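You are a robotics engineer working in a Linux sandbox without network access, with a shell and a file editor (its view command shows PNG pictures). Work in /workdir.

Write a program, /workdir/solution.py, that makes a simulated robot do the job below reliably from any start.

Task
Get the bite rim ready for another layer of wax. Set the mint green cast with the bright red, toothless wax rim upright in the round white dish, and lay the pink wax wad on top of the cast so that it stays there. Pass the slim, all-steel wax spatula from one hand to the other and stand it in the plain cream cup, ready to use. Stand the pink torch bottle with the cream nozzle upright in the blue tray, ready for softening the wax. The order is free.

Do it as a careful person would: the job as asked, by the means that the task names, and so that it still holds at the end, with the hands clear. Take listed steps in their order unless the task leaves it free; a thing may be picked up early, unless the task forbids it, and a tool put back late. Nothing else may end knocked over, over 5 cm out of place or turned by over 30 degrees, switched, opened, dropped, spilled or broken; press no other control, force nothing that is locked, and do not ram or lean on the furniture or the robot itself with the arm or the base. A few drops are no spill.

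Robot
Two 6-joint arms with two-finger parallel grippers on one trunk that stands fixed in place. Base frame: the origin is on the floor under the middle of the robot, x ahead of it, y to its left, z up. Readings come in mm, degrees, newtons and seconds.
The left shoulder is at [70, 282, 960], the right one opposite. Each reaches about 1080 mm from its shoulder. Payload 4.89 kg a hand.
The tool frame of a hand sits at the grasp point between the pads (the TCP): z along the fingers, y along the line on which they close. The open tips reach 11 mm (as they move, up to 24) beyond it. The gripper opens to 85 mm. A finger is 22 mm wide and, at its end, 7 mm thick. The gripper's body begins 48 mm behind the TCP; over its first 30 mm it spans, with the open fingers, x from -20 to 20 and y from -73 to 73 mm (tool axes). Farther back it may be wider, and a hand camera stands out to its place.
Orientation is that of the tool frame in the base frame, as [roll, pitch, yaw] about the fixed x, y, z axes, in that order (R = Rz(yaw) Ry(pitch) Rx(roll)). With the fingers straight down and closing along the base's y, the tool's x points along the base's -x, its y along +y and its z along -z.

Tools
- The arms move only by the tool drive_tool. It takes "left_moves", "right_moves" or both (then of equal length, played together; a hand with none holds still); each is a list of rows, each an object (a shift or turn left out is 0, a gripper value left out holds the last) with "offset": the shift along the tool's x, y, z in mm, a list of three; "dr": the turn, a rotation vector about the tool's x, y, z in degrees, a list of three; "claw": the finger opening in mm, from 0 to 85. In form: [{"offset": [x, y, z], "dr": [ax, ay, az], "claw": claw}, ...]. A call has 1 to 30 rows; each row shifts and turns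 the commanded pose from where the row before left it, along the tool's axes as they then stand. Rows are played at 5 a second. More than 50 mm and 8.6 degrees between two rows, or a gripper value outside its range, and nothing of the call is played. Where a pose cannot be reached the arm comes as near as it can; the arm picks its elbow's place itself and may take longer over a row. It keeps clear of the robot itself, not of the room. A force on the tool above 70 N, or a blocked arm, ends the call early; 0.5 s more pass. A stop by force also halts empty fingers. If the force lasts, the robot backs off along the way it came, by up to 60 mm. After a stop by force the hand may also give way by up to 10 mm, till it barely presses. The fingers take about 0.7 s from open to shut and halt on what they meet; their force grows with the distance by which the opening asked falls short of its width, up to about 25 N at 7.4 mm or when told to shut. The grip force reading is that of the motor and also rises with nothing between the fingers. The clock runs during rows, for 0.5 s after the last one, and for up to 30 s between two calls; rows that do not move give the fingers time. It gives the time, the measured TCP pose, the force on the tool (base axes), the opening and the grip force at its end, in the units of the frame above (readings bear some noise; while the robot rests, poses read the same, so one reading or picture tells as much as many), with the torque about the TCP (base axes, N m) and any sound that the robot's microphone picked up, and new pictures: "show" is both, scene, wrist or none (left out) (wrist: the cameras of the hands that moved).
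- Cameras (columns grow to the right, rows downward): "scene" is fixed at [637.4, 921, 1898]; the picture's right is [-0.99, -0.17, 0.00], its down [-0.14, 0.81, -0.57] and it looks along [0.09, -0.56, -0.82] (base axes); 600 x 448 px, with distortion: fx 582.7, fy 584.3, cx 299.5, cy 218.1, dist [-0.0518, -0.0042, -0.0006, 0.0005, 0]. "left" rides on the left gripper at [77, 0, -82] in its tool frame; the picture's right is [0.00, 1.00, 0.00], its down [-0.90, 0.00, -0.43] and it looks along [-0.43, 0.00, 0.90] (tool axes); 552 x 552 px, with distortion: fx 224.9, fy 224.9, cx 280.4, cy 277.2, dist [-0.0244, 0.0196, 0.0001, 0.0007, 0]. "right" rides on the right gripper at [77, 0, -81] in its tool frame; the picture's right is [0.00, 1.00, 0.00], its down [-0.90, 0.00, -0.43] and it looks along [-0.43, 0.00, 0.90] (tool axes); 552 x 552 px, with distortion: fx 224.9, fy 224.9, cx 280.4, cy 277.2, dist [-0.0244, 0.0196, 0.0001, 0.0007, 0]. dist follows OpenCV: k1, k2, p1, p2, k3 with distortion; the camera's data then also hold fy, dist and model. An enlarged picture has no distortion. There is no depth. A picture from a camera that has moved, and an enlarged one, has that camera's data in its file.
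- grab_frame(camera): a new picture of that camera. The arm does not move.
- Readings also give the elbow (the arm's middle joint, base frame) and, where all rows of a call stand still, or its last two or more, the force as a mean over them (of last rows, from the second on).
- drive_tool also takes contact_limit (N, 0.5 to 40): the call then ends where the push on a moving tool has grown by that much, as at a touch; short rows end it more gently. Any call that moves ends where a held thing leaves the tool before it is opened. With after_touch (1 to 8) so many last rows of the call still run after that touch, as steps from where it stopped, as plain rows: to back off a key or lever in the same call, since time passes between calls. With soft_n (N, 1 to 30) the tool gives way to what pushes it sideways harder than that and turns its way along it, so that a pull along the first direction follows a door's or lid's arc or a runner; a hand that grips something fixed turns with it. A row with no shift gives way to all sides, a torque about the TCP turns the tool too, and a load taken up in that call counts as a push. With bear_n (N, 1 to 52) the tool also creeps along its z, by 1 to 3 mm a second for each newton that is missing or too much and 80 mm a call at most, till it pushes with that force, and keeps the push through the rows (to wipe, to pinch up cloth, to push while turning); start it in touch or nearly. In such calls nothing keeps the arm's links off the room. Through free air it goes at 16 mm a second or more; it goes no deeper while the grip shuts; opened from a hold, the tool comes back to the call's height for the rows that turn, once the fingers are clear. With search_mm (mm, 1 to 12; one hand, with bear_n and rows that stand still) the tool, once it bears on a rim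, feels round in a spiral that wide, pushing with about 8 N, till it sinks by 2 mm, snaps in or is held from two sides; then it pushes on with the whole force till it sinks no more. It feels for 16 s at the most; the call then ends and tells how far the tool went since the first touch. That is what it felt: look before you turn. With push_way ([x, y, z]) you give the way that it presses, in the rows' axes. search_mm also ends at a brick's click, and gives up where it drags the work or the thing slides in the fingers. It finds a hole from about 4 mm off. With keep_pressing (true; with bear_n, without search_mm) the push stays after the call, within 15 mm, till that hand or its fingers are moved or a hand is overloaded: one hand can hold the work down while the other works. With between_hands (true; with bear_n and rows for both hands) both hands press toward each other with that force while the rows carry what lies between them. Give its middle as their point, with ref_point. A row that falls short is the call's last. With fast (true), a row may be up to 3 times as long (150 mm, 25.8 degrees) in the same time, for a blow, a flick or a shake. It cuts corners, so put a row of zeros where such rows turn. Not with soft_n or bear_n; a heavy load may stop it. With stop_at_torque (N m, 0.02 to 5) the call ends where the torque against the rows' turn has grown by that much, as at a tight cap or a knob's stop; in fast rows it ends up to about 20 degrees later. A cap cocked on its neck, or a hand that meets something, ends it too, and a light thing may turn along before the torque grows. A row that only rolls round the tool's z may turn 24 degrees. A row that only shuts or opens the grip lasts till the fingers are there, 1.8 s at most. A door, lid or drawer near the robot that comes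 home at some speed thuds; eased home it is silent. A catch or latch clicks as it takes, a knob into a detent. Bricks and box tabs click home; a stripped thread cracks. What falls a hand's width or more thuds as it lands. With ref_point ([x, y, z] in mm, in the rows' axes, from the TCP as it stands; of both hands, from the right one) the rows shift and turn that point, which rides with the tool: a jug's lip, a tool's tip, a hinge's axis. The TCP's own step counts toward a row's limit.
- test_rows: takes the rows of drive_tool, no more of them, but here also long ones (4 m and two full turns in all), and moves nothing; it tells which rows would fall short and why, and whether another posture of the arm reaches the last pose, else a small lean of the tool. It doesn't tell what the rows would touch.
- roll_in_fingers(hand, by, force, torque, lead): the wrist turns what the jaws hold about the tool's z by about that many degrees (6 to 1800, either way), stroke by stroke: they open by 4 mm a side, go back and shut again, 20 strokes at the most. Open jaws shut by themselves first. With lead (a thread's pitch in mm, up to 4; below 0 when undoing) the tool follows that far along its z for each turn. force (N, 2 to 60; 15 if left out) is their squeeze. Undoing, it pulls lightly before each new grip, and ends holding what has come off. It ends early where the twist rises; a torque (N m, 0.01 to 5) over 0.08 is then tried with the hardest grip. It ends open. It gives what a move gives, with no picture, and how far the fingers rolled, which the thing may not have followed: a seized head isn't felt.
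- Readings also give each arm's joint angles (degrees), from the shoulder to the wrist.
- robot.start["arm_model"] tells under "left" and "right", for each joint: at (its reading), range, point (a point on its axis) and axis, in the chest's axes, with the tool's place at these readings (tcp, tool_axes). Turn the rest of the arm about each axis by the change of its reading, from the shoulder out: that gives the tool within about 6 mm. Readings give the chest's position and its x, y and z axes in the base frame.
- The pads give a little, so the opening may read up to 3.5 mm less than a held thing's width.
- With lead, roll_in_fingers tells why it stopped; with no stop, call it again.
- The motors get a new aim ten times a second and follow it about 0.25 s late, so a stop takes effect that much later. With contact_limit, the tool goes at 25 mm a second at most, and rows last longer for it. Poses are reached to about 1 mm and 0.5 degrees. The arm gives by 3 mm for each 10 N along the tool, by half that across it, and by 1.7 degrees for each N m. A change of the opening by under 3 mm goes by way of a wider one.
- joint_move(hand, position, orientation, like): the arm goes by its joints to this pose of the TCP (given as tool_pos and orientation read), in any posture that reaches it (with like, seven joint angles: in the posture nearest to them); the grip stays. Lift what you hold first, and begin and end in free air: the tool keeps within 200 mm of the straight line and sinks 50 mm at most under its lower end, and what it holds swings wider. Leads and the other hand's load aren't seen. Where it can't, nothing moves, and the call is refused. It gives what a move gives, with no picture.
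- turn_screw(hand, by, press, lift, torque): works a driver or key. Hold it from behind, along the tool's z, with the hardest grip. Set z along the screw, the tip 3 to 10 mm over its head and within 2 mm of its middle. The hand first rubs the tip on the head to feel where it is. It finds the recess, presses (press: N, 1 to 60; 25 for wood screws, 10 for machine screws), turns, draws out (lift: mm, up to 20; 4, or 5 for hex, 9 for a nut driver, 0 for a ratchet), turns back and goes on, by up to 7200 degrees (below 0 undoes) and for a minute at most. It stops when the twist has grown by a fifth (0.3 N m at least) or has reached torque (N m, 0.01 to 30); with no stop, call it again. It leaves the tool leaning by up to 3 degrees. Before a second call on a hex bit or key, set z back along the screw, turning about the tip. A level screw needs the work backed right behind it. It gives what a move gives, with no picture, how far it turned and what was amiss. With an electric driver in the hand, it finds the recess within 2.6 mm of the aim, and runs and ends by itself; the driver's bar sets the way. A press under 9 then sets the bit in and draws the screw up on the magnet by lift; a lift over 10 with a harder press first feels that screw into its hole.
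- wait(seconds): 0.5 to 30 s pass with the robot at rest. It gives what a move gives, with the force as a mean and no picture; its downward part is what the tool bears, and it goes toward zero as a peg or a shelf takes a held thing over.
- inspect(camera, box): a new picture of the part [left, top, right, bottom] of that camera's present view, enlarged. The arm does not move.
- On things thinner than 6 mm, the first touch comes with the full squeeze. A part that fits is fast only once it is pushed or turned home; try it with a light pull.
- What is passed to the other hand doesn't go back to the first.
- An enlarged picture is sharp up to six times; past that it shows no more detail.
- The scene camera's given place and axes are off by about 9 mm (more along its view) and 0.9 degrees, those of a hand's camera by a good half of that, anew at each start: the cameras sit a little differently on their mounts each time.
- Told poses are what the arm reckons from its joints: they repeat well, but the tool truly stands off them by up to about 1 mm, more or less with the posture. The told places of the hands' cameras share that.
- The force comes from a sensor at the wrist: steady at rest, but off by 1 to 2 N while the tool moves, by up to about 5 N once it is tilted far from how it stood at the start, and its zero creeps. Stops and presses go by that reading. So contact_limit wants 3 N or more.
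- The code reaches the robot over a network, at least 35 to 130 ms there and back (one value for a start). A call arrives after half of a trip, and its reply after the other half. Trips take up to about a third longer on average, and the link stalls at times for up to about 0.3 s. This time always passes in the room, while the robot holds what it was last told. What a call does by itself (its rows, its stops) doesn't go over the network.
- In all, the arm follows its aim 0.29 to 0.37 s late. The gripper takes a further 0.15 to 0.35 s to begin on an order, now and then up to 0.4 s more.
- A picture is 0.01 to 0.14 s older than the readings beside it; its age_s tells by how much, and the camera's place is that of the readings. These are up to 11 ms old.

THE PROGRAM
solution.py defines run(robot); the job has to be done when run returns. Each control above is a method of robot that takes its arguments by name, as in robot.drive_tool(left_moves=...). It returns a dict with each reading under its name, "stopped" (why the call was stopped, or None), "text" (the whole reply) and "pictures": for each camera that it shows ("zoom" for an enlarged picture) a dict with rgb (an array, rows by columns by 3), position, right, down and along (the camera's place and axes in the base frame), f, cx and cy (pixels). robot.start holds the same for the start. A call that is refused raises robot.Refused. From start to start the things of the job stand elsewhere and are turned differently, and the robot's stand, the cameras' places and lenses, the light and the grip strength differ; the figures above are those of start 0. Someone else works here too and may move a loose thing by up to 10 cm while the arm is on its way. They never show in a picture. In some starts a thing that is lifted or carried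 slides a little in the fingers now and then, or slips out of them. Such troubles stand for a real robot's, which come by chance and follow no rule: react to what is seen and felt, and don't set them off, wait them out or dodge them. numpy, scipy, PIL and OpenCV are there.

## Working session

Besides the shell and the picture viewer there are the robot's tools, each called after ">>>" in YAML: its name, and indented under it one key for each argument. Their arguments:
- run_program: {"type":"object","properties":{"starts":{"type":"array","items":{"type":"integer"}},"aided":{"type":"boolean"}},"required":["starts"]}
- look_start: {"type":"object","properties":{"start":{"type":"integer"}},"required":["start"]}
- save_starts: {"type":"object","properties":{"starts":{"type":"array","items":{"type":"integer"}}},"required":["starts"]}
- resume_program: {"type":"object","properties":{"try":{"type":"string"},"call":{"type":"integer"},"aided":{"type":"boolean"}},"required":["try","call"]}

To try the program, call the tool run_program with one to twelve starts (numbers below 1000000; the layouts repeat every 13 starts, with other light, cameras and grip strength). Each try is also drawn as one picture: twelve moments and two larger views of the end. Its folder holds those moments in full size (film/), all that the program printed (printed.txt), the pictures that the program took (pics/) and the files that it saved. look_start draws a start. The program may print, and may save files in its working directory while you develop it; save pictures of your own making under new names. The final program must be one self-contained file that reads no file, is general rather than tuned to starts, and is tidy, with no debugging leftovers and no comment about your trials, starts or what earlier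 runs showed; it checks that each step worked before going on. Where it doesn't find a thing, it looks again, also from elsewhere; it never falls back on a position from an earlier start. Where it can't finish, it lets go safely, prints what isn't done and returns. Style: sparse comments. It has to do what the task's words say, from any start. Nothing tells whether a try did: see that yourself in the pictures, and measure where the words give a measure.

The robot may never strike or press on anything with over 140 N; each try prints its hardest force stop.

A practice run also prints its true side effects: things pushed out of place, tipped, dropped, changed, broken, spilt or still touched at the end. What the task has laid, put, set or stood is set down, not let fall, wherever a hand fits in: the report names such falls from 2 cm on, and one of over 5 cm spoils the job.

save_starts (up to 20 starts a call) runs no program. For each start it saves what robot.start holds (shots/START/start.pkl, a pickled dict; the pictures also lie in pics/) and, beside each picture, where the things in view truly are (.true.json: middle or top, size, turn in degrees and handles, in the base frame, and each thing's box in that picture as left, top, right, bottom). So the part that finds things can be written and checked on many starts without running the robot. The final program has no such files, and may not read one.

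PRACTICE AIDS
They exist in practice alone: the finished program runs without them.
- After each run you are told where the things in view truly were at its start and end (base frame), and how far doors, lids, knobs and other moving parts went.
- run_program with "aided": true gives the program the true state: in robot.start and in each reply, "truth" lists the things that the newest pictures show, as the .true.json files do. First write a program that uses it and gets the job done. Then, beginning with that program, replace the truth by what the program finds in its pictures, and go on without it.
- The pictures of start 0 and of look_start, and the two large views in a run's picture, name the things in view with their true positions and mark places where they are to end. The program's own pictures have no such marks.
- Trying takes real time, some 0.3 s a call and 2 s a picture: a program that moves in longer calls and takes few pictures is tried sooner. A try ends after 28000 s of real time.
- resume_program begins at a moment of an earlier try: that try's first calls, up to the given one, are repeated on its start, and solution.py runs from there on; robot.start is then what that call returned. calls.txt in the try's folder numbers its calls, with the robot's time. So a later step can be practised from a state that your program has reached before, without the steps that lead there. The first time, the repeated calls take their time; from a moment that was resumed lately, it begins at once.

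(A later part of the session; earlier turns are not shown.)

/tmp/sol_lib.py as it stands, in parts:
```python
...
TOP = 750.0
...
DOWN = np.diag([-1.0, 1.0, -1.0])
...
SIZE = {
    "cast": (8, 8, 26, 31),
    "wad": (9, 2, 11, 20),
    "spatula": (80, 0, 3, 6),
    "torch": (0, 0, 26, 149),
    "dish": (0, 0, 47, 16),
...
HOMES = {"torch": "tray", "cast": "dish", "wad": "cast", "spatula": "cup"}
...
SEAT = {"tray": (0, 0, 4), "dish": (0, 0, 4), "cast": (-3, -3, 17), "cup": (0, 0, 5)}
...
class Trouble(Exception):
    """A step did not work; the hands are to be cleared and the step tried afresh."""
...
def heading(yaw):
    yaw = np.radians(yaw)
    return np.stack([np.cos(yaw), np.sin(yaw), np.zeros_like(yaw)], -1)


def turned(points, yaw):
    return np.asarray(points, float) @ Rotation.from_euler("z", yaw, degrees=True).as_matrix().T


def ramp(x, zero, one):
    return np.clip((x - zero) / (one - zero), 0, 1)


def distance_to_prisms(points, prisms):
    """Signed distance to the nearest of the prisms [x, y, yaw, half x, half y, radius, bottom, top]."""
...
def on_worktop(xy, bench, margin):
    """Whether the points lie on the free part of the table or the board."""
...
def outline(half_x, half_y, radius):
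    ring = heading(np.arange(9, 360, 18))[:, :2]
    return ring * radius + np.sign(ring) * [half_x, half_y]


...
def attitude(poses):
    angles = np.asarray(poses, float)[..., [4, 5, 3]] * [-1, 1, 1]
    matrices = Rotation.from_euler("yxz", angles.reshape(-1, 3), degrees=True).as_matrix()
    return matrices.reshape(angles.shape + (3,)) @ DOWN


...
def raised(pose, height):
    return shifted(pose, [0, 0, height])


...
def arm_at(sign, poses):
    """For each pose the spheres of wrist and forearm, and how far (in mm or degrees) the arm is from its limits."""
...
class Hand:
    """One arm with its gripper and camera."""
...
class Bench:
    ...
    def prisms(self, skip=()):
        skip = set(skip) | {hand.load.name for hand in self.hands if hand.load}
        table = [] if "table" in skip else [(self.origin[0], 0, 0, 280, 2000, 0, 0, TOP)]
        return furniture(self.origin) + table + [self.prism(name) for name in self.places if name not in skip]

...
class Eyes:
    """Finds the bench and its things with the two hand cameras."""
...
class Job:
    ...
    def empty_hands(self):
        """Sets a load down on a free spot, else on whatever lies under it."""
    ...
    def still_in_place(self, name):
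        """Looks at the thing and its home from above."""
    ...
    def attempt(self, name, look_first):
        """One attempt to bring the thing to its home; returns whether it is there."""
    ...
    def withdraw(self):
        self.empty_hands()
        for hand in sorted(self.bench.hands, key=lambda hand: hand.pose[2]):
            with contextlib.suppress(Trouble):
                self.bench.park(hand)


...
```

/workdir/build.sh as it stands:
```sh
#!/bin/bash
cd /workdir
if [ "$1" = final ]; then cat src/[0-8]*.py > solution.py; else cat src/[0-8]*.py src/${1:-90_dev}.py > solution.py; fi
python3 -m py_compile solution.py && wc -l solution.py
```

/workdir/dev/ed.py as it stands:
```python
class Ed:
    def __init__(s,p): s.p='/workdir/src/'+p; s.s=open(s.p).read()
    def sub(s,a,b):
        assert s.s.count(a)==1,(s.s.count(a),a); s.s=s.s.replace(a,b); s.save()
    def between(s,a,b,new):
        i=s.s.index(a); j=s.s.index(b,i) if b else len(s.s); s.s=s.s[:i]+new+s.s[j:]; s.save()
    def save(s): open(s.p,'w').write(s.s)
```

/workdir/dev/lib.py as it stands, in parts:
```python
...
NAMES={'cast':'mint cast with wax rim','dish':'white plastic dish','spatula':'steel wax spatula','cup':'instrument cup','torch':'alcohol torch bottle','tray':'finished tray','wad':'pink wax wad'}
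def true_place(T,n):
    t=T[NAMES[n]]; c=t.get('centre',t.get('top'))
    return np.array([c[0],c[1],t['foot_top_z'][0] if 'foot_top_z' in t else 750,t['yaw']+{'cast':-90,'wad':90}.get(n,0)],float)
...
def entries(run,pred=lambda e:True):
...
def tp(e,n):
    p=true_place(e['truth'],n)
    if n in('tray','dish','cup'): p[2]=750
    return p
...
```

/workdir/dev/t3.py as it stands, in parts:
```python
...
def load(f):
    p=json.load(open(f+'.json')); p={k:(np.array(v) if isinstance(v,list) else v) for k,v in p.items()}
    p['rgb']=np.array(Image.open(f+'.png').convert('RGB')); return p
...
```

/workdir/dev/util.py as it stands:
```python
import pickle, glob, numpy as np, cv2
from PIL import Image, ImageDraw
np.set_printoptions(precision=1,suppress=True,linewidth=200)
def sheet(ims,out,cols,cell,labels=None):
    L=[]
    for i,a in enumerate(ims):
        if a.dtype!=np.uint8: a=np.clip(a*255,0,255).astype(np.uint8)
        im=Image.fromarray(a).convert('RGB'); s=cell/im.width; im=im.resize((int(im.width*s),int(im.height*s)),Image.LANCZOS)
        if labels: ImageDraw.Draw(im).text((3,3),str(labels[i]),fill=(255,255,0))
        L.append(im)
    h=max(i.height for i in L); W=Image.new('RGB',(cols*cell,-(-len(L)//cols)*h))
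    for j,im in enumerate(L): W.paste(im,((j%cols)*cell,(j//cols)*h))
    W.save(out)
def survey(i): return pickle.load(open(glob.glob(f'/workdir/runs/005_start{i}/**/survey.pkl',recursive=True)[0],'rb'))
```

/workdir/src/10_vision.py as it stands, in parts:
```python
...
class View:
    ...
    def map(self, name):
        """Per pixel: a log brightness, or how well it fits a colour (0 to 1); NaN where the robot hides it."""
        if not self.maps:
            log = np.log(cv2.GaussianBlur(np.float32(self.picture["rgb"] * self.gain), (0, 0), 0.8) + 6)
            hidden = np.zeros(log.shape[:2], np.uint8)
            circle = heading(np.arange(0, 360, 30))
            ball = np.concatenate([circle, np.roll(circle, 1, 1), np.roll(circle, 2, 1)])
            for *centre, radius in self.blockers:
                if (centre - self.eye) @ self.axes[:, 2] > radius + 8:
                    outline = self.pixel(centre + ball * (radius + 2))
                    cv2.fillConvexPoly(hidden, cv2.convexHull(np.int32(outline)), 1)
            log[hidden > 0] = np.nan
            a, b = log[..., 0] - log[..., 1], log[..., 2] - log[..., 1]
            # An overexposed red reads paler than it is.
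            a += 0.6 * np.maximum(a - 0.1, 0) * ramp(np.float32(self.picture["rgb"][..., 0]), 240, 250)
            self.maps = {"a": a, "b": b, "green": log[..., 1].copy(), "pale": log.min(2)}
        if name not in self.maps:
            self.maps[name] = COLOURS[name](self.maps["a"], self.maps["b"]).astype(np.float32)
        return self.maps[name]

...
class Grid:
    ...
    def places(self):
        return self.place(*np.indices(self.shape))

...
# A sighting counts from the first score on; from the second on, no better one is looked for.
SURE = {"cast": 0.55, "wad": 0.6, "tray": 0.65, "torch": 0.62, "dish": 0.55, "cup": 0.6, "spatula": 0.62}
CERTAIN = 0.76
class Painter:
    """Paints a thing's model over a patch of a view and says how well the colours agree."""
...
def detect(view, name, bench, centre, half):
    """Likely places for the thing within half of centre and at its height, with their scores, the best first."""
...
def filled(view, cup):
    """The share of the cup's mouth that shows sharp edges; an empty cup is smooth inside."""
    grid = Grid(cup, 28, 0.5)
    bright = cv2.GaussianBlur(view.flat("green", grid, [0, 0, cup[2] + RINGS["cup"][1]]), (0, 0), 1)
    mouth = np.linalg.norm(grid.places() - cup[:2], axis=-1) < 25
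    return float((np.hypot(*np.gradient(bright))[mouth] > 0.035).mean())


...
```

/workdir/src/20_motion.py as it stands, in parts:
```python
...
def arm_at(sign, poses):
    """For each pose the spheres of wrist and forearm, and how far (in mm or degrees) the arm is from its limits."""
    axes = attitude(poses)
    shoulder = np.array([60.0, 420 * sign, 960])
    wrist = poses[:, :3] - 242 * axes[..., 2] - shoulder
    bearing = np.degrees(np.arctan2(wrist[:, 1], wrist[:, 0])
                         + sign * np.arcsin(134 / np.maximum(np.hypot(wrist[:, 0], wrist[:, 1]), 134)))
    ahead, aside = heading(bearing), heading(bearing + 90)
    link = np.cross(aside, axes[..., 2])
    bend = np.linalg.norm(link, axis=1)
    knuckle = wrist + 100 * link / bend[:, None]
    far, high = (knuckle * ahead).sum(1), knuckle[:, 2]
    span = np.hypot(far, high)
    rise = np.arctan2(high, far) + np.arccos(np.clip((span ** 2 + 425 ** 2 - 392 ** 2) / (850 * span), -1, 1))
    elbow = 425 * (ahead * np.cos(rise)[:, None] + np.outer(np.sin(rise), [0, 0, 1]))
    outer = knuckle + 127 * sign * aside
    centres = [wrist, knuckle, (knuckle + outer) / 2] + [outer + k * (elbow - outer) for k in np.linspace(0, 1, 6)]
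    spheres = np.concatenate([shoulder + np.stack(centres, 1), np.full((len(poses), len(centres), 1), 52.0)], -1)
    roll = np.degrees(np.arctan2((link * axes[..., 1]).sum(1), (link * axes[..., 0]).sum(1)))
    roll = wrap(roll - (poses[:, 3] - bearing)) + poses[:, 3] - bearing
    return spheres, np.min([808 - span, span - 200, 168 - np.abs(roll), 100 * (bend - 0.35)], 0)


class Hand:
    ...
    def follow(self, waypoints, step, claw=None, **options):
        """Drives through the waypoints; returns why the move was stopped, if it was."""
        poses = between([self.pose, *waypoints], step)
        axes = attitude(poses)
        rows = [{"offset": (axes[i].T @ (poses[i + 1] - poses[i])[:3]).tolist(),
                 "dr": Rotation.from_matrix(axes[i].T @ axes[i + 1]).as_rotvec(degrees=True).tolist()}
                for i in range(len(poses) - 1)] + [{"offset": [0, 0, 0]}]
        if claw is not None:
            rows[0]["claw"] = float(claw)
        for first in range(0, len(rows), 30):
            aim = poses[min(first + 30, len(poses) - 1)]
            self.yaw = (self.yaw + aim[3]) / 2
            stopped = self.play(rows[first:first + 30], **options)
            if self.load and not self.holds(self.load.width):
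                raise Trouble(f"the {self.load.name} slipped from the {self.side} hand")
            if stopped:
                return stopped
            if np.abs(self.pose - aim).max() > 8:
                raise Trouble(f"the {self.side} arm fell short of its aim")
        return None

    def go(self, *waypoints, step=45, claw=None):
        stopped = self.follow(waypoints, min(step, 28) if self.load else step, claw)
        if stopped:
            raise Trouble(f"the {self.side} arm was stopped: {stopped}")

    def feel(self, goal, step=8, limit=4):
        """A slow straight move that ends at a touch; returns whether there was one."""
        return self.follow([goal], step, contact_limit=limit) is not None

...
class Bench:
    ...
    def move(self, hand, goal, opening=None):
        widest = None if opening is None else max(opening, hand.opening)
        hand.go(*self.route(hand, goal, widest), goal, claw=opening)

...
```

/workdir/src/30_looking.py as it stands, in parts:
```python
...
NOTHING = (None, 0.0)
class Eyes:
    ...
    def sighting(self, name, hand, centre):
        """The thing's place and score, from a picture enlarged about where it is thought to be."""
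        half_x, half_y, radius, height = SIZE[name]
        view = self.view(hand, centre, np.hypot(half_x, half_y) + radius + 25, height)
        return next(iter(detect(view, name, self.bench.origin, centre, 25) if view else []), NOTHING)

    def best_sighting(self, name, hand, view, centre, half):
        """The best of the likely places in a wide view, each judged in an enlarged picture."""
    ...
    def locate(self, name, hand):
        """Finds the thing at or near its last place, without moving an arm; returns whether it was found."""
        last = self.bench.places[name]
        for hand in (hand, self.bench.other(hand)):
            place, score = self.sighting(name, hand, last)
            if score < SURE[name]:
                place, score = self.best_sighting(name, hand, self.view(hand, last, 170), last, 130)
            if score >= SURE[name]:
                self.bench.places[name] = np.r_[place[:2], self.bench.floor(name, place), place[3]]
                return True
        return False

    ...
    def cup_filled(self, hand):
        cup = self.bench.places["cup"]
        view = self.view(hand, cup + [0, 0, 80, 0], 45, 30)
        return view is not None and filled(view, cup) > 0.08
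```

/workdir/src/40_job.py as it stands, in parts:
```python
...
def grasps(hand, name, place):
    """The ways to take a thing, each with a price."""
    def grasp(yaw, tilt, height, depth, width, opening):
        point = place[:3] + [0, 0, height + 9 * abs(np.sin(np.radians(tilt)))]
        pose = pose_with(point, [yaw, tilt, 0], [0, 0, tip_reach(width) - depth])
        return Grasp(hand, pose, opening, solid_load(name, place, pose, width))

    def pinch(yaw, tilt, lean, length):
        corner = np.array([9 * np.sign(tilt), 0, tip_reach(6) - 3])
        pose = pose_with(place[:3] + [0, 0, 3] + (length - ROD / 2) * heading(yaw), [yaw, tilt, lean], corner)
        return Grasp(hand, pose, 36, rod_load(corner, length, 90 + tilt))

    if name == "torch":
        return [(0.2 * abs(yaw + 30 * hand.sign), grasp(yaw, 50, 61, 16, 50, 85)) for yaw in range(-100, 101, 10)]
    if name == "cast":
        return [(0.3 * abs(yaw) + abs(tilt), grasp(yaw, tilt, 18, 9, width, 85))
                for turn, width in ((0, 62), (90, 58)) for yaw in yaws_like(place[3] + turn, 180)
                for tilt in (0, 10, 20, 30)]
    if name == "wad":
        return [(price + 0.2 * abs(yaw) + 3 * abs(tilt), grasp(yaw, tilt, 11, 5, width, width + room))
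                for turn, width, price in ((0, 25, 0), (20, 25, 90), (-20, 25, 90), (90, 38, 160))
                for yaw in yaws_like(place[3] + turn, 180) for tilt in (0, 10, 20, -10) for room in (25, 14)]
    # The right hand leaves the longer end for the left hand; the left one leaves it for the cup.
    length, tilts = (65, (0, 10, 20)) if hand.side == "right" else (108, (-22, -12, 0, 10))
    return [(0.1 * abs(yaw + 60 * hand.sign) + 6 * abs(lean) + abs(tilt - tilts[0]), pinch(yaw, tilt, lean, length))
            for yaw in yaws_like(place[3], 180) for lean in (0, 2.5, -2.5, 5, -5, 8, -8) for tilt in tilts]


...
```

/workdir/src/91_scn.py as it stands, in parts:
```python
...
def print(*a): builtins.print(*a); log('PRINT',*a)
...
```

View /workdir/pics/a.png

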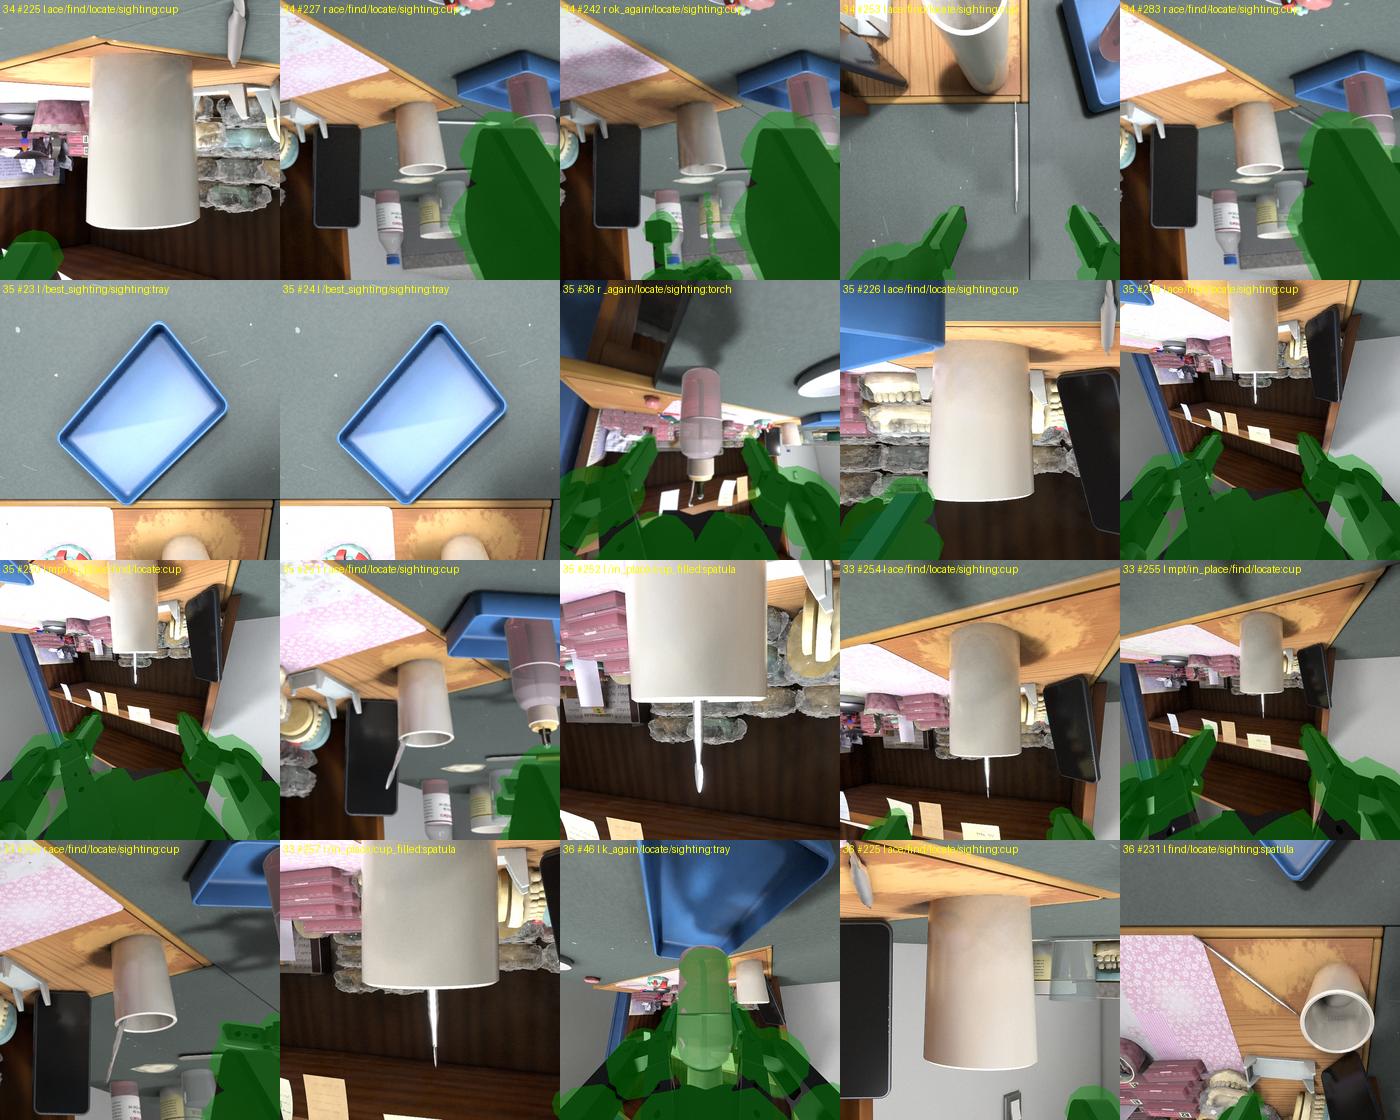

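```bash
cd /workdir/runs/015_start35 && ls . film | head -40; sed -n '238,248p' calls.txt | cut -c1-260; grep -B6 -A3 "#243 " dev.txt | cut -c1-200; cd /workdir; cp solution.py /tmp/keep.py; cat > solution.py <<'E'
import numpy as np
def run(robot):
    s=robot.start
    for k in ('left_tool_pos','left_orientation','left_joint angles','left_elbow'): print(k,s[k])
    robot.grab_frame(camera='scene')
E
```

```text
.:
calls.txt
dev.txt
film
film.png
log.pkl
pics
printed.txt
solution.py

film:
00_0s.png
01_29s.png
02_53s.png
03_75s.png
04_101s.png
05_127s.png
06_155s.png
07_192s.png
08_228s.png
09_269s.png
10_329s.png
11_389s.png
238 341.2 s drive_tool
239 343.0 s drive_tool
240 344.6 s drive_tool
241 348.9 s drive_tool
242 351.1 s drive_tool
243 351.2 s inspect
244 352.5 s drive_tool
245 358.8 s drive_tool
246 360.4 s drive_tool
247 362.2 s drive_tool
248 364.4 s drive_tool
      truth steel wax spatula [800. 323. 774.] -> [812. 250. 915.] -21.0 72
 LOAD #241 spatula slid 0.0 err [-29  12   3 -82]
  #242 t351.1 left n7 [856.4 253.  994. ] [  0.1  79.9 -29.9] F [-5.3  2.2  5.4] open 6.3 24.6 
      truth steel wax spatula [812. 250. 915.] -> [876. 242. 963.] 68.0 90
 LOAD #242 spatula slid 0.0 err [ 1 -1  1  2]
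 SEE #242 work/finish/attempt/put/hover/look_again/locate cup left 0.00 None err 
 SEE #243 work/finish/attempt/put/hover/look_again/locate cup right 0.85 [876.5 241.  751.    0. ] err [0 1 1 0]
  #244 t352.5 left n2 [856.3 252.9 994. ] [  0.1  79.9 -29.8] F [-5.5  1.9  5.3] open 6.3 24.3 
  #245 t358.8 left n16 [878.7 246.5 912.4] [169.2  86.1 139.6] F [-4.6  1.3  3.5] open 6.3 25.3 stopped in row 16 (left hand): the arm was blocked (forearm on something outside); the commanded pose is
   TEXT ['the left forearm leant on something, up to 81 N', 'hardest press of base, trunk or arm so far: 81 N', 'stops so far: 1']
```

>>> resume_program:
  try: "015_start35"
  call: 250
  aided: true

```text
start 35: the program ran to its end; ended at 365 s after 1 calls; force stops 0; side effects: none; picture: runs/016_start35/film.png
truly, at the start (base frame, mm): mint cast with wax rim middle [890.0, 85.0, 766.0], turned -159.0 degrees; white plastic dish middle [620.0, -134.0, 758.0], turned 123.0 degrees; steel wax spatula middle [862.0, -140.0, 754.0], turned -93.0 degrees; instrument cup middle [876.0, 240.0, 798.0], turned -16.0 degrees; alcohol torch bottle middle [720.0, -280.0, 807.0], turned -90.0 degrees; finished tray top [706.0, 186.0, 754.0], turned -46.0 degrees; pink wax wad middle [843.0, -325.0, 760.0], turned 105.0 degrees; torch head middle [720.0, -281.0, 828.0], turned -90.0 degrees; blue job tray middle [706.0, 186.0, 765.0], turned -46.0 degrees; white note middle [991.0, -238.0, 1012.0], turned -90.0 degrees
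truly, at the end (base frame, mm): mint cast with wax rim middle [623.0, -132.0, 769.0], turned -159.0 degrees; white plastic dish middle [620.0, -134.0, 758.0], turned 123.0 degrees; steel wax spatula middle [892.0, 229.0, 830.0], turned -37.0 degrees; instrument cup middle [876.0, 240.0, 798.0], turned -16.0 degrees; alcohol torch bottle middle [707.0, 186.0, 811.0], turned -89.0 degrees; finished tray top [706.0, 186.0, 754.0], turned -46.0 degrees; pink wax wad middle [624.0, -138.0, 779.0], turned 19.0 degrees; torch head middle [707.0, 185.0, 832.0], turned -89.0 degrees; blue job tray middle [706.0, 186.0, 765.0], turned -46.0 degrees; black phone middle [1013.0, 320.0, 829.0], turned -46.0 degrees; yellow note middle [992.0, 168.0, 1027.0], turned -90.0 degrees; grey phone stand middle [1009.0, 208.0, 766.0], turned -96.0 degrees; beige note middle [993.0, 53.0, 1012.0], turned -90.0 degrees; bagged cast middle [1051.0, 124.0, 796.0], turned 60.0 degrees; pair of casts in bite middle [1096.0, 264.0, 780.0], turned -14.0 degrees; bagged cast middle [1043.0, 115.0, 765.0], turned -70.0 degrees
truly, parts that move: tooth case lid turns from 0 (shut) to 150 (open) degrees: -0 at the start, -0 to -0 on the way, -0 at the end; tooth case lid turns from 0 (shut) to 150 (open) degrees: -0 at the start, -0 to -0 on the way, -0 at the end; tooth case lid turns from 0 (shut) to 150 (open) degrees: -0 at the start, -0 to -0 on the way, -0 at the end; tooth case lid turns from 0 (shut) to 150 (open) degrees: -0 at the start, -0 to -0 on the way, -0 at the end; tooth case lid turns from 0 (shut) to 150 (open) degrees: -0 at the start, -0 to -0 on the way, -0 at the end; tooth case lid turns from 0 (shut) to 150 (open) degrees: -0 at the start, -0 to -0 on the way, -0 at the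 end; tooth case lid turns from 0 (shut) to 150 (open) degrees: -0 at the start, -0 to -0 on the way, -0 at the end; tooth case lid turns from 0 (shut) to 150 (open) degrees: -0 at the start, -0 to -0 on the way, -0 at the end
left_tool_pos [800.7, 290.7, 918.5]
left_orientation [168.4, 86.1, 139.0]
left_joint angles [-13.5, 56.2, 0.0, 101.1, 242.1, 47.2, -4.3]
left_elbow [405.2, 496.0, 1196.8]
```

```bash
cd /workdir/dev && cat > t26.py <<'E'
from lib import *
np.set_printoptions(precision=0,suppress=True,linewidth=200)
def pose(p,o):
    axes = Rotation.from_euler("xyz", o, degrees=True).as_matrix()
    back, lean, yaw = Rotation.from_matrix(axes @ DOWN).as_euler("yxz", degrees=True)
    return np.r_[p,yaw,-back,lean]
for p,o in (([800.7, 290.7, 918.5],[168.4, 86.1, 139.0]),([878.7,246.5,912.4],[169.2,86.1,139.6]),([792.8,183.7,860.8],[179.9,74.9,160.])):
    q=pose(p,o); s,sl=arm_at(1,q[None]); print(q,sl); print(s[0,:,:3].tolist() and np.round(s[0,:,:3]).astype(int).tolist())
S=pickle.load(open('/workdir/shots/9/start.pkl','rb'))
for j in S['arm_model']['left']['joints'] if isinstance(S['arm_model']['left'],dict) and 'joints' in S['arm_model']['left'] else [S['arm_model']['left']]: print(j)
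E
python3 t26.py; ls ../runs/016_start35/pics ../runs/016_start35/film | head -20
```

```text
[801. 291. 918. -29.  86.   1.] [38.]
[[590, 409, 935], [581, 407, 835], [567, 469, 835], [552, 531, 835], [522, 525, 907], [492, 519, 980], [463, 514, 1052], [433, 508, 1124], [403, 502, 1197]]
[879. 246. 912. -30.  86.   1.] [45.]
[[669, 366, 929], [660, 365, 829], [652, 428, 829], [644, 490, 829], [601, 486, 895], [559, 482, 961], [517, 478, 1027], [475, 474, 1093], [432, 469, 1159]]
[793. 184. 861. -20.  75.   0.] [61.]
[[573, 263, 924], [546, 264, 828], [549, 328, 828], [552, 391, 828], [524, 394, 901], [497, 397, 974], [469, 399, 1048], [442, 402, 1121], [414, 404, 1195]]
{'at': [2.37, 11.0, 0.0, 84.4, 95.4, 89.98, 2.38], 'range': [[-170.0, 170.0], [-95.0, 112.0], [0.0, 0.0], [2.0, 164.0], [-66.0, 273.0], [-170.0, 170.0], [-175.0, 175.0]], 'point': [[60.0, 420.0, 0.0], [54.3, 282.1, 0.0], [54.3, 282.1, 0.0], [140.7, 409.7, 417.2], [530.7, 393.5, 380.3], [525.4, 266.6, 380.3], [625.3, 262.4, 280.3]], 'axis': [[0.0, 0.0, -1.0], [0.0414, 0.9991, 0.0], [0.0, 0.0, 0.0], [0.0414, 0.9991, 0.0], [-0.0414, -0.9991, 0.0], [0.9991, -0.0414, 0.0], [0.0, 0.0003, 1.0]], 'slides': [False, False, False, False, False, False, False], 'tcp': [625.3, 262.4, 138.3], 'tool_axes': [[-1.0, -0.0001, 0.0], [-0.0001, 1.0, -0.0003], [0.0, -0.0003, -1.0]]}
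../runs/016_start35/film:
00_0s.png
01_29s.png
02_47s.png
03_73s.png
04_90s.png
05_117s.png
06_140s.png
07_176s.png
08_209s.png
09_264s.png
10_311s.png
11_365s.png

../runs/016_start35/pics:
288_zoom.json
288_zoom.png
289_scene.json
289_scene.png
```

View /workdir/runs/016_start35/film.png

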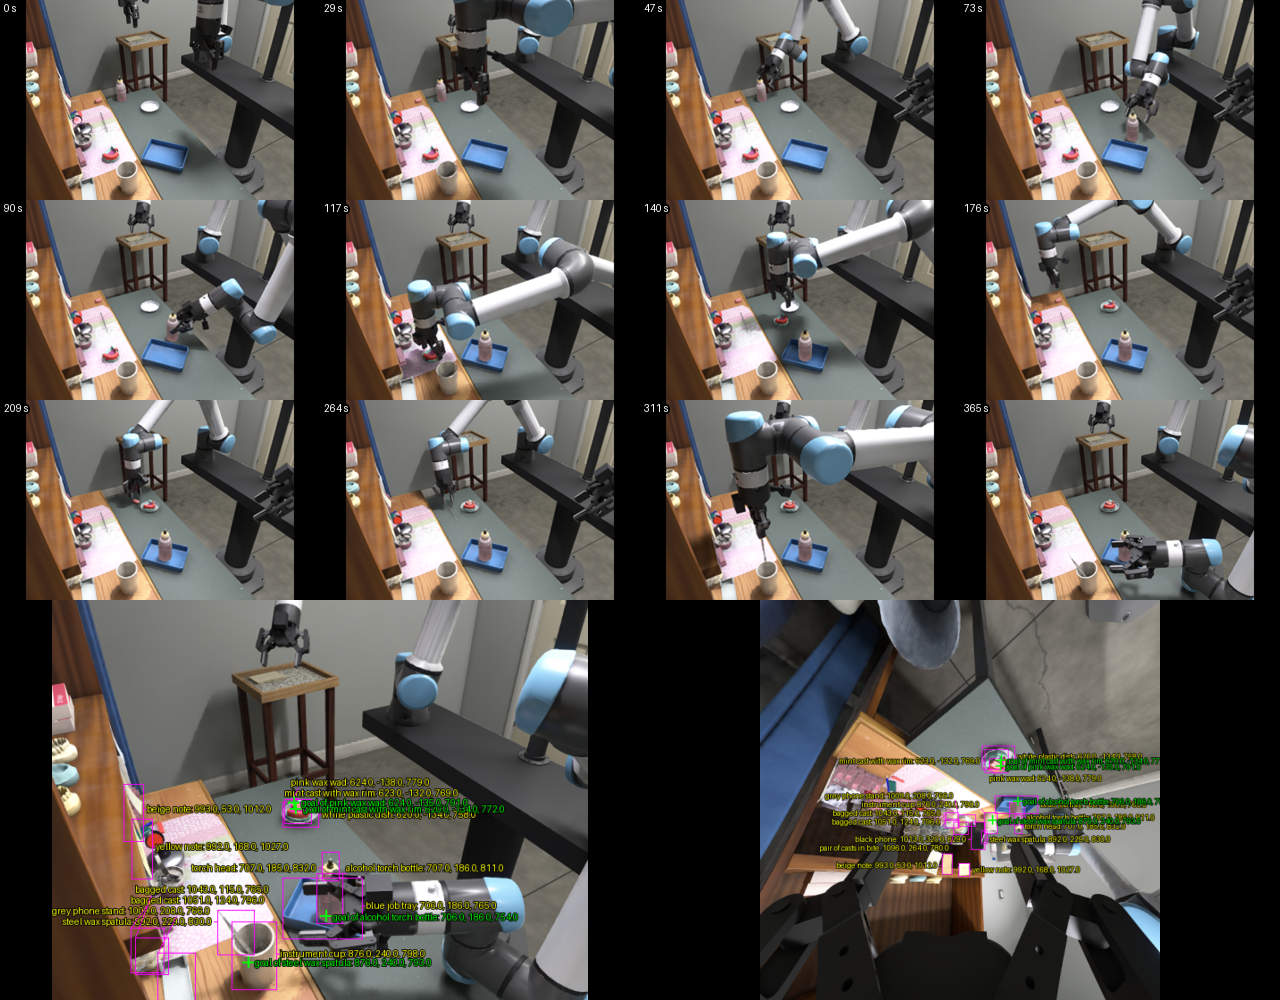

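```bash
cd /workdir/dev && python3 - <<'E'
from ed import Ed
m=Ed('20_motion.py')
m.sub('''    return spheres, np.min([808 - span, span - 200, 168 - np.abs(roll), 100 * (bend - 0.35)], 0)''',
'''    over_table = shoulder[2] + high - TOP - 92
    return spheres, np.min([808 - span, span - 200, 168 - np.abs(roll), 100 * (bend - 0.35), over_table], 0)''')
m.sub('''            if stopped:
                return stopped
''','''            if stopped and ("blocked" in stopped or "left the tool" in stopped or "contact_limit" not in options):
                raise Trouble(f"the {self.side} arm was {stopped}")
            if stopped:
                return True
''')
m.sub('''its aim")
        return None
''','''its aim")
        return False
''')
m.sub('''returns why the move was stopped, if it was."""''','''returns whether a touch ended the move."""''')
m.sub('''        stopped = self.follow(waypoints, min(step, 28) if self.load else step, claw)
        if stopped:
            raise Trouble(f"the {self.side} arm was stopped: {stopped}")
''','''        self.follow(waypoints, min(step, 28) if self.load else step, claw)
''')
m.sub('''contact_limit=limit) is not None''','''contact_limit=limit)''')
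v=Ed('10_vision.py')
v.sub('''            # An overexposed red reads paler than it is.
            a += 0.6 * np.maximum(a - 0.1, 0) * ramp(np.float32(self.picture["rgb"][..., 0]), 240, 250)
''','''            # An overexposed red or blue reads paler than it is.
            clipped = ramp(np.float32(self.picture["rgb"]), 240, 250)
            a += 0.6 * np.maximum(a - 0.1, 0) * clipped[..., 0]
            b += 1.5 * np.maximum(b - 0.06, 0) * clipped[..., 2] * (a < 0)
''')
l=Ed('30_looking.py')
l.sub('''        return next(iter(detect(view, name, self.bench.origin, centre, 25) if view else []), NOTHING)
''','''        place, score = next(iter(detect(view, name, self.bench.origin, centre, 25) if view else []), NOTHING)
        # A part view of the tray fits many places equally well.
        if name == "tray" and score and Painter(view, name, centre).score(centre) > score - 0.03:
            return centre, score
        return place, score
''')
l.sub('''            if score < SURE[name]:
                place, score = self.best_sighting(name, hand, self.view(hand, last, 170), last, 130)
''','''            if 0.75 * SURE[name] < score < SURE[name] and np.linalg.norm((place - last)[:2]) < 6:
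                return True
            if score < SURE[name]:
                place, score = self.best_sighting(name, hand, self.view(hand, last, 170), last, 130)
''')
l.sub('''        cup = self.bench.places["cup"]
        view = self.view(hand, cup + [0, 0, 80, 0], 45, 30)
        return view is not None and filled(view, cup) > 0.08''','''        cup = self.bench.places["cup"]
        view = self.view(hand, cup + [0, 0, 80, 0], 45, 30)
        looks_in = view and view.eye[2] - cup[2] - SIZE["cup"][3] > np.linalg.norm(view.eye[:2] - cup[:2])
        return bool(looks_in) and filled(view, cup) > 0.08''')
E
grep -h "stopped in" ../runs/01*/dev.txt | sed 's/.*hand): //' | cut -c1-50 | sort | uniq -c
cat > t27.py <<'E'
from lib import *
import sys,re
from multiprocessing import Pool
names=sys.argv[1].split(',')
def work(run):
    out=[]
    for e in entries(run,lambda e:'sighting' in e['tag'] and e['tag'].split(':')[1] in names and e['n']<300):
        n=e['tag'].split(':')[1]
        if NAMES[n] not in e['truth']: continue
        t=tp(e,n); c=np.array(e['args'][0],float); r=detect(e['view'],n,e['origin'],c,25)
        if r:
            p,s=r[0]
            if n=='tray' and s and Painter(e['view'],n,c).score(c)>s-0.03: p=c
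            out.append((n,s,np.linalg.norm((p-t)[:2]),run[-2:],e['n']))
    return out
with Pool(2) as P: R=sum(P.map(work,sorted(glob.glob('/workdir/runs/'+sys.argv[2]))),[])
for n in names:
    T=[r for r in R if r[0]==n and r[2]<25]; F=[r for r in R if r[0]==n and r[2]>=25]
    f=lambda L:' '.join('%.2f/%.0f(%s#%d)'%r[1:] for r in L)
    print(n,len(T),'weak',f(sorted(T,key=lambda r:r[1])[:6]),'\n   off',f(sorted(T,key=lambda r:-r[2])[:5]),'\n   false',f(sorted(F,key=lambda r:-r[1])[:4]))
E
python3 t27.py tray,cast,wad,torch,dish,cup '01[345]*'
```

```text
      1 the arm was blocked (forearm on something outside)
    193 the force on the tool changed by as much as was as
      6 the held thing left the tool; the commanded pose i
tray 66 weak 0.72/1(33#261) 0.72/1(35#23) 0.73/1(35#254) 0.73/3(36#257) 0.74/1(35#24) 0.78/0(31#51) 
   off 0.98/4(27#30) 0.98/4(27#51) 0.81/4(38#123) 0.98/3(36#57) 0.99/3(36#70) 
   false 
cast 132 weak 0.70/2(35#151) 0.73/2(36#264) 0.73/2(36#262) 0.74/2(28#131) 0.75/1(28#133) 0.75/1(30#86) 
   off 0.88/5(27#21) 0.86/5(26#21) 0.87/5(24#79) 0.88/5(28#86) 0.86/5(24#63) 
   false 
wad 84 weak 0.80/3(36#172) 0.80/2(24#34) 0.81/2(28#134) 0.82/2(30#161) 0.82/3(26#120) 0.82/1(35#262) 
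   off 0.83/5(23#115) 0.93/3(28#22) 0.93/3(34#128) 0.91/3(28#76) 0.93/3(34#126) 
   false 0.04/374(26#22) 0.02/252(23#23) 0.00/268(23#22) 0.00/253(23#36)
torch 84 weak 0.64/1(31#125) 0.74/3(38#124) 0.76/13(25#42) 0.77/10(35#36) 0.79/3(32#124) 0.79/2(38#34) 
   off 0.76/13(25#42) 0.77/10(35#36) 0.79/5(36#62) 0.79/5(33#62) 0.86/4(28#54) 
   false 0.52/438(28#25) 0.46/531(30#22) 0.43/467(33#22) 0.43/389(26#27)
dish 64 weak 0.69/3(30#94) 0.91/1(36#103) 0.96/2(23#79) 0.97/2(30#101) 1.01/2(36#92) 1.02/2(29#70) 
   off 1.09/5(27#28) 1.07/4(38#126) 1.09/4(38#22) 1.08/4(38#63) 1.08/4(38#70) 
   false 0.39/183(26#30) 0.16/49(33#117) 0.07/299(26#29)
cup 85 weak 0.35/4(36#225) 0.37/2(33#254) 0.39/3(35#226) 0.45/3(34#225) 0.47/3(33#230) 0.53/3(34#280) 
   off 0.35/4(36#225) 1.02/4(38#113) 0.99/4(38#132) 0.93/4(26#32) 0.91/4(26#147) 
   false 0.18/26(35#249)
```

```bash
cd /workdir/dev && sed -i 's/"tray": 0.65, "torch"/"tray": 0.55, "torch"/' ../src/10_vision.py && cat t7.py
```

```text
from lib import *
import time
S=pickle.load(open('/workdir/shots/0/start.pkl','rb'))
class R: start=S
for i in range(12):
    d=survey(i); job=Job(R); job.bench.origin=d['off'][:2]+[850,50]
    for n in NAMES: job.places[n]=true_place(d['truth'],n); job.places[n][2]=750
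    out=[]
    for n in ('torch','cast','wad','spatula'):
        t=time.time()
        try:
            g=job.choose_grasp(n)
            w,c=job.set_down_way(g.hand,g.load,g.pose[3:]) if n!='spatula' else job.set_down_way(job.left,rod_load(np.zeros(3),132,0),[0,15,0])
            out.append(f"{n} {g.hand.side[0]} {g.pose[3:].round()} -> {w[2][3]:.0f},{w[1][4]:.0f} c{c:.0f} {time.time()-t:.1f}s")
            h=HOMES[n]; job.places[n]=np.r_[job.places[h][:2],job.places[h][2]+SEAT[h][2],w[2][3]+g.load.turn]
        except Trouble as e: out.append(str(e))
    print(i,' | '.join(out))
```

```bash
cd /workdir/dev && cat > dry.py <<'E'
from lib import *
import sol_lib,sys,time,io,contextlib,collections
from multiprocessing import Pool
S=pickle.load(open('/workdir/shots/0/start.pkl','rb'))
class R: start=S
LAY={}
for run in sorted(glob.glob('/workdir/runs/01[2345]*')):
    k=int(run.split('start')[-1])%13
    if k not in LAY:
        log=pickle.load(open(run+'/log.pkl','rb')); e=[e for e in log if 'pick' in e['tag']][0]
        LAY[k]=(log[-1]['origin'],{n:true_place(e['truth'],n) for n in NAMES})
def setpose(h,p):
    h.readings[h.side+'_tool_pos']=p[:3].copy(); h.readings[h.side+'_orientation']=Rotation.from_matrix(attitude(p)).as_euler('xyz',degrees=True); h.yaw=p[3]
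def follow(h,w,step,claw=None,**o):
    touch='contact_limit' in o and step<=3
    setpose(h,raised(w[-1],{1.2:5,2:12,3:20}[step]) if touch else np.array(w[-1],float))
    if claw is not None: h.readings[h.side+'_opening']=claw
    return touch
def grip(h,o): h.readings[h.side+'_opening']=o if o else h.want
Hand.follow=follow; Hand.grip=grip; Hand.holds=lambda h,w:True; Hand.want=6
Eyes.locate=lambda *a:True; Eyes.slide_of_load=lambda *a:0; Eyes.cup_filled=lambda *a:True; Eyes.find_bench=lambda s:0; Eyes.search=lambda *a:[]
_cg=Job.choose_grasp
def cg(s,n):
    g=_cg(s,n); g.hand.want=g.load.width; s.left.want=6 if n=='spatula' else s.left.want; return g
Job.choose_grasp=cg
def free(job,n,p,m=3):
    hx,hy,r,_=SIZE[n]; pts=np.column_stack([outline(hx,hy,r),np.full(20,2.)]); pts=np.vstack([pts,pts*.5,pts*.25,pts*.75]); pts=turned(pts,p[3])+[p[0],p[1],TOP]
    return on_worktop(pts,job.bench.origin,2).all() and distance_to_prisms(pts,job.bench.prisms(['table',n])).min()>m
def make(k):
    job=Job(R); job.bench.origin=LAY[k][0].copy()
    for n,p in LAY[k][1].items(): job.places[n]=np.r_[p[:2],750,p[3]]
    for h in job.bench.hands: setpose(h,np.array([540,400*h.sign,1070,-50*h.sign,38,0.]))
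    return job
def case(a):
    k,n,seed=a; rng=np.random.default_rng(seed); job=make(k)
    if n=='left':
        for m in('torch','cast','wad'):
            h=HOMES[m]; job.places[m]=np.r_[job.places[h][:2],job.places[h][2]+SEAT[h][2],0]; job.done.add(m)
        job.passed=True; n='spatula'
        while 1:
            u=rng.random(); p=np.r_[u*job.places['cup'][:2]+(1-u)*(job.bench.origin+[-100,0])+rng.normal(0,50,2),750,rng.uniform(0,180)]
            if free(job,n,p): job.places[n]=p; break
    elif n:
        for _ in range(200):
            p=job.places[n]+np.r_[rng.uniform(60,100)*heading(rng.uniform(0,360)),rng.uniform(-25,25)]
            if free(job,n,p,8): job.places[n]=p; break
    p=job.places.get(n); p=None if p is None else (p-np.r_[job.bench.origin,0,0]).round().astype(int)[[0,1,3]].tolist()
    out=io.StringIO(); fin=Job.finish
    with contextlib.redirect_stdout(out):
        try:
            for m in HOMES:
                if m in job.done: continue
                for i in range(3):
                    try:
                        if job.attempt(m,False): job.done.add(m); break
                    except Trouble as t: print(m,t); job.empty_hands()
            for m in list(job.done):
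                if not job.still_in_place(m): print('check',m)
            job.withdraw()
        except Trouble as t: print('FATAL',t)
    return a,p,len(job.done)==4,list(dict.fromkeys(out.getvalue().splitlines()))
if __name__=='__main__':
    cases=[(k,n or None,1000*i+k) for n in sys.argv[1].split(',') for k in sorted(LAY) for i in range(int(sys.argv[2]))]
    bad=collections.Counter()
    with Pool(2) as P:
        for a,p,ok,out in P.imap(case,cases):
            bad[a[1],ok]+=1
            if out: print(a,p,ok,'; '.join(out)[:170],flush=True)
    print(bad)
E
time python3 dry.py '' 1; time python3 dry.py wad,dish,left 2
```

```text
Counter({(None, True): 13})
(0, 'left', 0) [12, 195, 3] False spatula no hand can take the spatula where it is
(5, 'left', 5) [-28, 252, 51] False spatula no hand can take the spatula where it is
Counter({('wad', True): 26, ('dish', True): 26, ('left', True): 24, ('left', False): 2})
real	0m12.455s
user	0m23.039s
sys	0m0.282s

real	1m14.655s
user	2m24.628s
sys	0m0.293s
```

```bash
cd /workdir/dev && time python3 dry.py wad,dish,cast,torch,tray,cup,spatula 5
```

```text
(1, 'spatula', 3001) [121, -258, -70] False spatula no free way for the right hand
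(7, 'spatula', 1007) [114, -185, 101] False spatula no free way for the right hand
(7, 'spatula', 4007) [113, -67, 82] False spatula no hand can take the spatula where it is
(8, 'spatula', 8) [136, -254, 101] False spatula no hand can take the spatula where it is
(10, 'spatula', 10) [88, -61, 81] False spatula no hand can take the spatula where it is
(12, 'spatula', 12) [107, -78, -104] False spatula no hand can take the spatula where it is
(12, 'spatula', 2012) [103, -24, -95] False spatula no hand can take the spatula where it is
Counter({('wad', True): 65, ('dish', True): 65, ('cast', True): 65, ('torch', True): 65, ('tray', True): 65, ('cup', True): 65, ('spatula', True): 58, ('spatula', False): 7})
real	6m31.160s
user	12m55.545s
sys	0m0.427s
```

```bash
cd /workdir/dev && python3 - <<'E'
from ed import Ed
j=Ed('40_job.py')
j.sub('for lean in (0, 2.5, -2.5, 5, -5, 8, -8)','for lean in (0, 3, -3, 6, -6, 10, -10, 15, -15)')
E
(python3 dry.py spatula,left 8 > /tmp/dry1.txt 2>&1 &) ; sleep 3; cd .. && cat src/90_dev.py > /tmp/scn && sed -n '/^_once=set()/,$p' src/91_scn.py >> /tmp/scn && cp /tmp/scn src/91_scn.py && ./build.sh 91_scn
```

```text
1414 solution.py
```

>>> run_program:
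  starts: [34,35]
  aided: true

```text
start 34: the program ran to its end; ended at 399 s after 276 calls; force stops 0; side effects: none; picture: runs/017_start34/film.png
truly, at the start (base frame, mm): mint cast with wax rim middle [950.0, 223.0, 766.0], turned 12.0 degrees; white plastic dish middle [671.0, 110.0, 758.0], turned 92.0 degrees; steel wax spatula middle [922.0, -79.0, 754.0], turned 106.0 degrees; instrument cup middle [907.0, 458.0, 798.0], turned 71.0 degrees; alcohol torch bottle middle [770.0, -130.0, 807.0], turned -90.0 degrees; finished tray top [731.0, 428.0, 754.0], turned -74.0 degrees; pink wax wad middle [766.0, 29.0, 760.0], turned -176.0 degrees; torch head middle [770.0, -131.0, 828.0], turned -90.0 degrees; blue job tray middle [731.0, 428.0, 765.0], turned -74.0 degrees
truly, at the end (base frame, mm): mint cast with wax rim middle [662.0, 33.0, 769.0], turned 10.0 degrees; white plastic dish middle [664.0, 33.0, 758.0], turned 91.0 degrees; steel wax spatula middle [906.0, 473.0, 826.0], turned 93.0 degrees; instrument cup middle [907.0, 458.0, 798.0], turned 71.0 degrees; alcohol torch bottle middle [730.0, 426.0, 811.0], turned -88.0 degrees; finished tray top [731.0, 428.0, 754.0], turned -74.0 degrees; pink wax wad middle [663.0, 38.0, 779.0], turned -177.0 degrees; torch head middle [730.0, 425.0, 832.0], turned -88.0 degrees; blue job tray middle [731.0, 428.0, 765.0], turned -74.0 degrees
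truly, parts that move: tooth case lid turns from 0 (shut) to 150 (open) degrees: -0 at the start, -0 to -0 on the way, -0 at the end; tooth case lid turns from 0 (shut) to 150 (open) degrees: -0 at the start, -0 to -0 on the way, -0 at the end; tooth case lid turns from 0 (shut) to 150 (open) degrees: -0 at the start, -0 to -0 on the way, -0 at the end; tooth case lid turns from 0 (shut) to 150 (open) degrees: -0 at the start, -0 to -0 on the way, -0 at the end; tooth case lid turns from 0 (shut) to 150 (open) degrees: -0 at the start, -0 to -0 on the way, -0 at the end; tooth case lid turns from 0 (shut) to 150 (open) degrees: -0 at the start, -0 to -0 on the way, -0 at the end; top bench drawer unit drawer slides from 0 (shut) to 495 (open) mm: 0 at the start, 0 to 0 on the way, 0 at the end
torch: scenario abort
cast: scenario abort
wad: scenario abort
spatula: scenario abort pass
spatula: scenario abort

start 35: the program ran to its end; ended at 438 s after 294 calls; force stops 0; side effects: none; picture: runs/017_start35/film.png
truly, at the start (base frame, mm): mint cast with wax rim middle [890.0, 85.0, 766.0], turned -159.0 degrees; white plastic dish middle [620.0, -134.0, 758.0], turned 123.0 degrees; steel wax spatula middle [862.0, -140.0, 754.0], turned -93.0 degrees; instrument cup middle [876.0, 240.0, 798.0], turned -16.0 degrees; alcohol torch bottle middle [720.0, -280.0, 807.0], turned -90.0 degrees; finished tray top [706.0, 186.0, 754.0], turned -46.0 degrees; pink wax wad middle [843.0, -325.0, 760.0], turned 105.0 degrees; torch head middle [720.0, -281.0, 828.0], turned -90.0 degrees; blue job tray middle [706.0, 186.0, 765.0], turned -46.0 degrees; white note middle [991.0, -238.0, 1012.0], turned -90.0 degrees
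truly, at the end (base frame, mm): mint cast with wax rim middle [622.0, -131.0, 769.0], turned -161.0 degrees; white plastic dish middle [620.0, -132.0, 758.0], turned 123.0 degrees; steel wax spatula middle [875.0, 255.0, 826.0], turned 84.0 degrees; instrument cup middle [876.0, 240.0, 798.0], turned -16.0 degrees; alcohol torch bottle middle [708.0, 186.0, 811.0], turned -90.0 degrees; finished tray top [706.0, 186.0, 754.0], turned -46.0 degrees; pink wax wad middle [623.0, -137.0, 778.0], turned 21.0 degrees; torch head middle [708.0, 185.0, 832.0], turned -90.0 degrees; blue job tray middle [706.0, 186.0, 765.0], turned -46.0 degrees
truly, parts that move: tooth case lid turns from 0 (shut) to 150 (open) degrees: -0 at the start, -0 to -0 on the way, -0 at the end; tooth case lid turns from 0 (shut) to 150 (open) degrees: -0 at the start, -0 to -0 on the way, -0 at the end; tooth case lid turns from 0 (shut) to 150 (open) degrees: -0 at the start, -0 to -0 on the way, -0 at the end; tooth case lid turns from 0 (shut) to 150 (open) degrees: -0 at the start, -0 to -0 on the way, -0 at the end; tooth case lid turns from 0 (shut) to 150 (open) degrees: -0 at the start, -0 to -0 on the way, -0 at the end; tooth case lid turns from 0 (shut) to 150 (open) degrees: -0 at the start, -0 to -0 on the way, -0 at the end; tooth case lid turns from 0 (shut) to 150 (open) degrees: -0 at the start, -0 to -0 on the way, -0 at the end; tooth case lid turns from 0 (shut) to 150 (open) degrees: -0 at the start, -0 to -0 on the way, -0 at the end
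torch: scenario abort
cast: scenario abort
cast: the cast is not where it was last seen
wad: scenario abort
spatula: scenario abort pass
spatula: scenario abort
```

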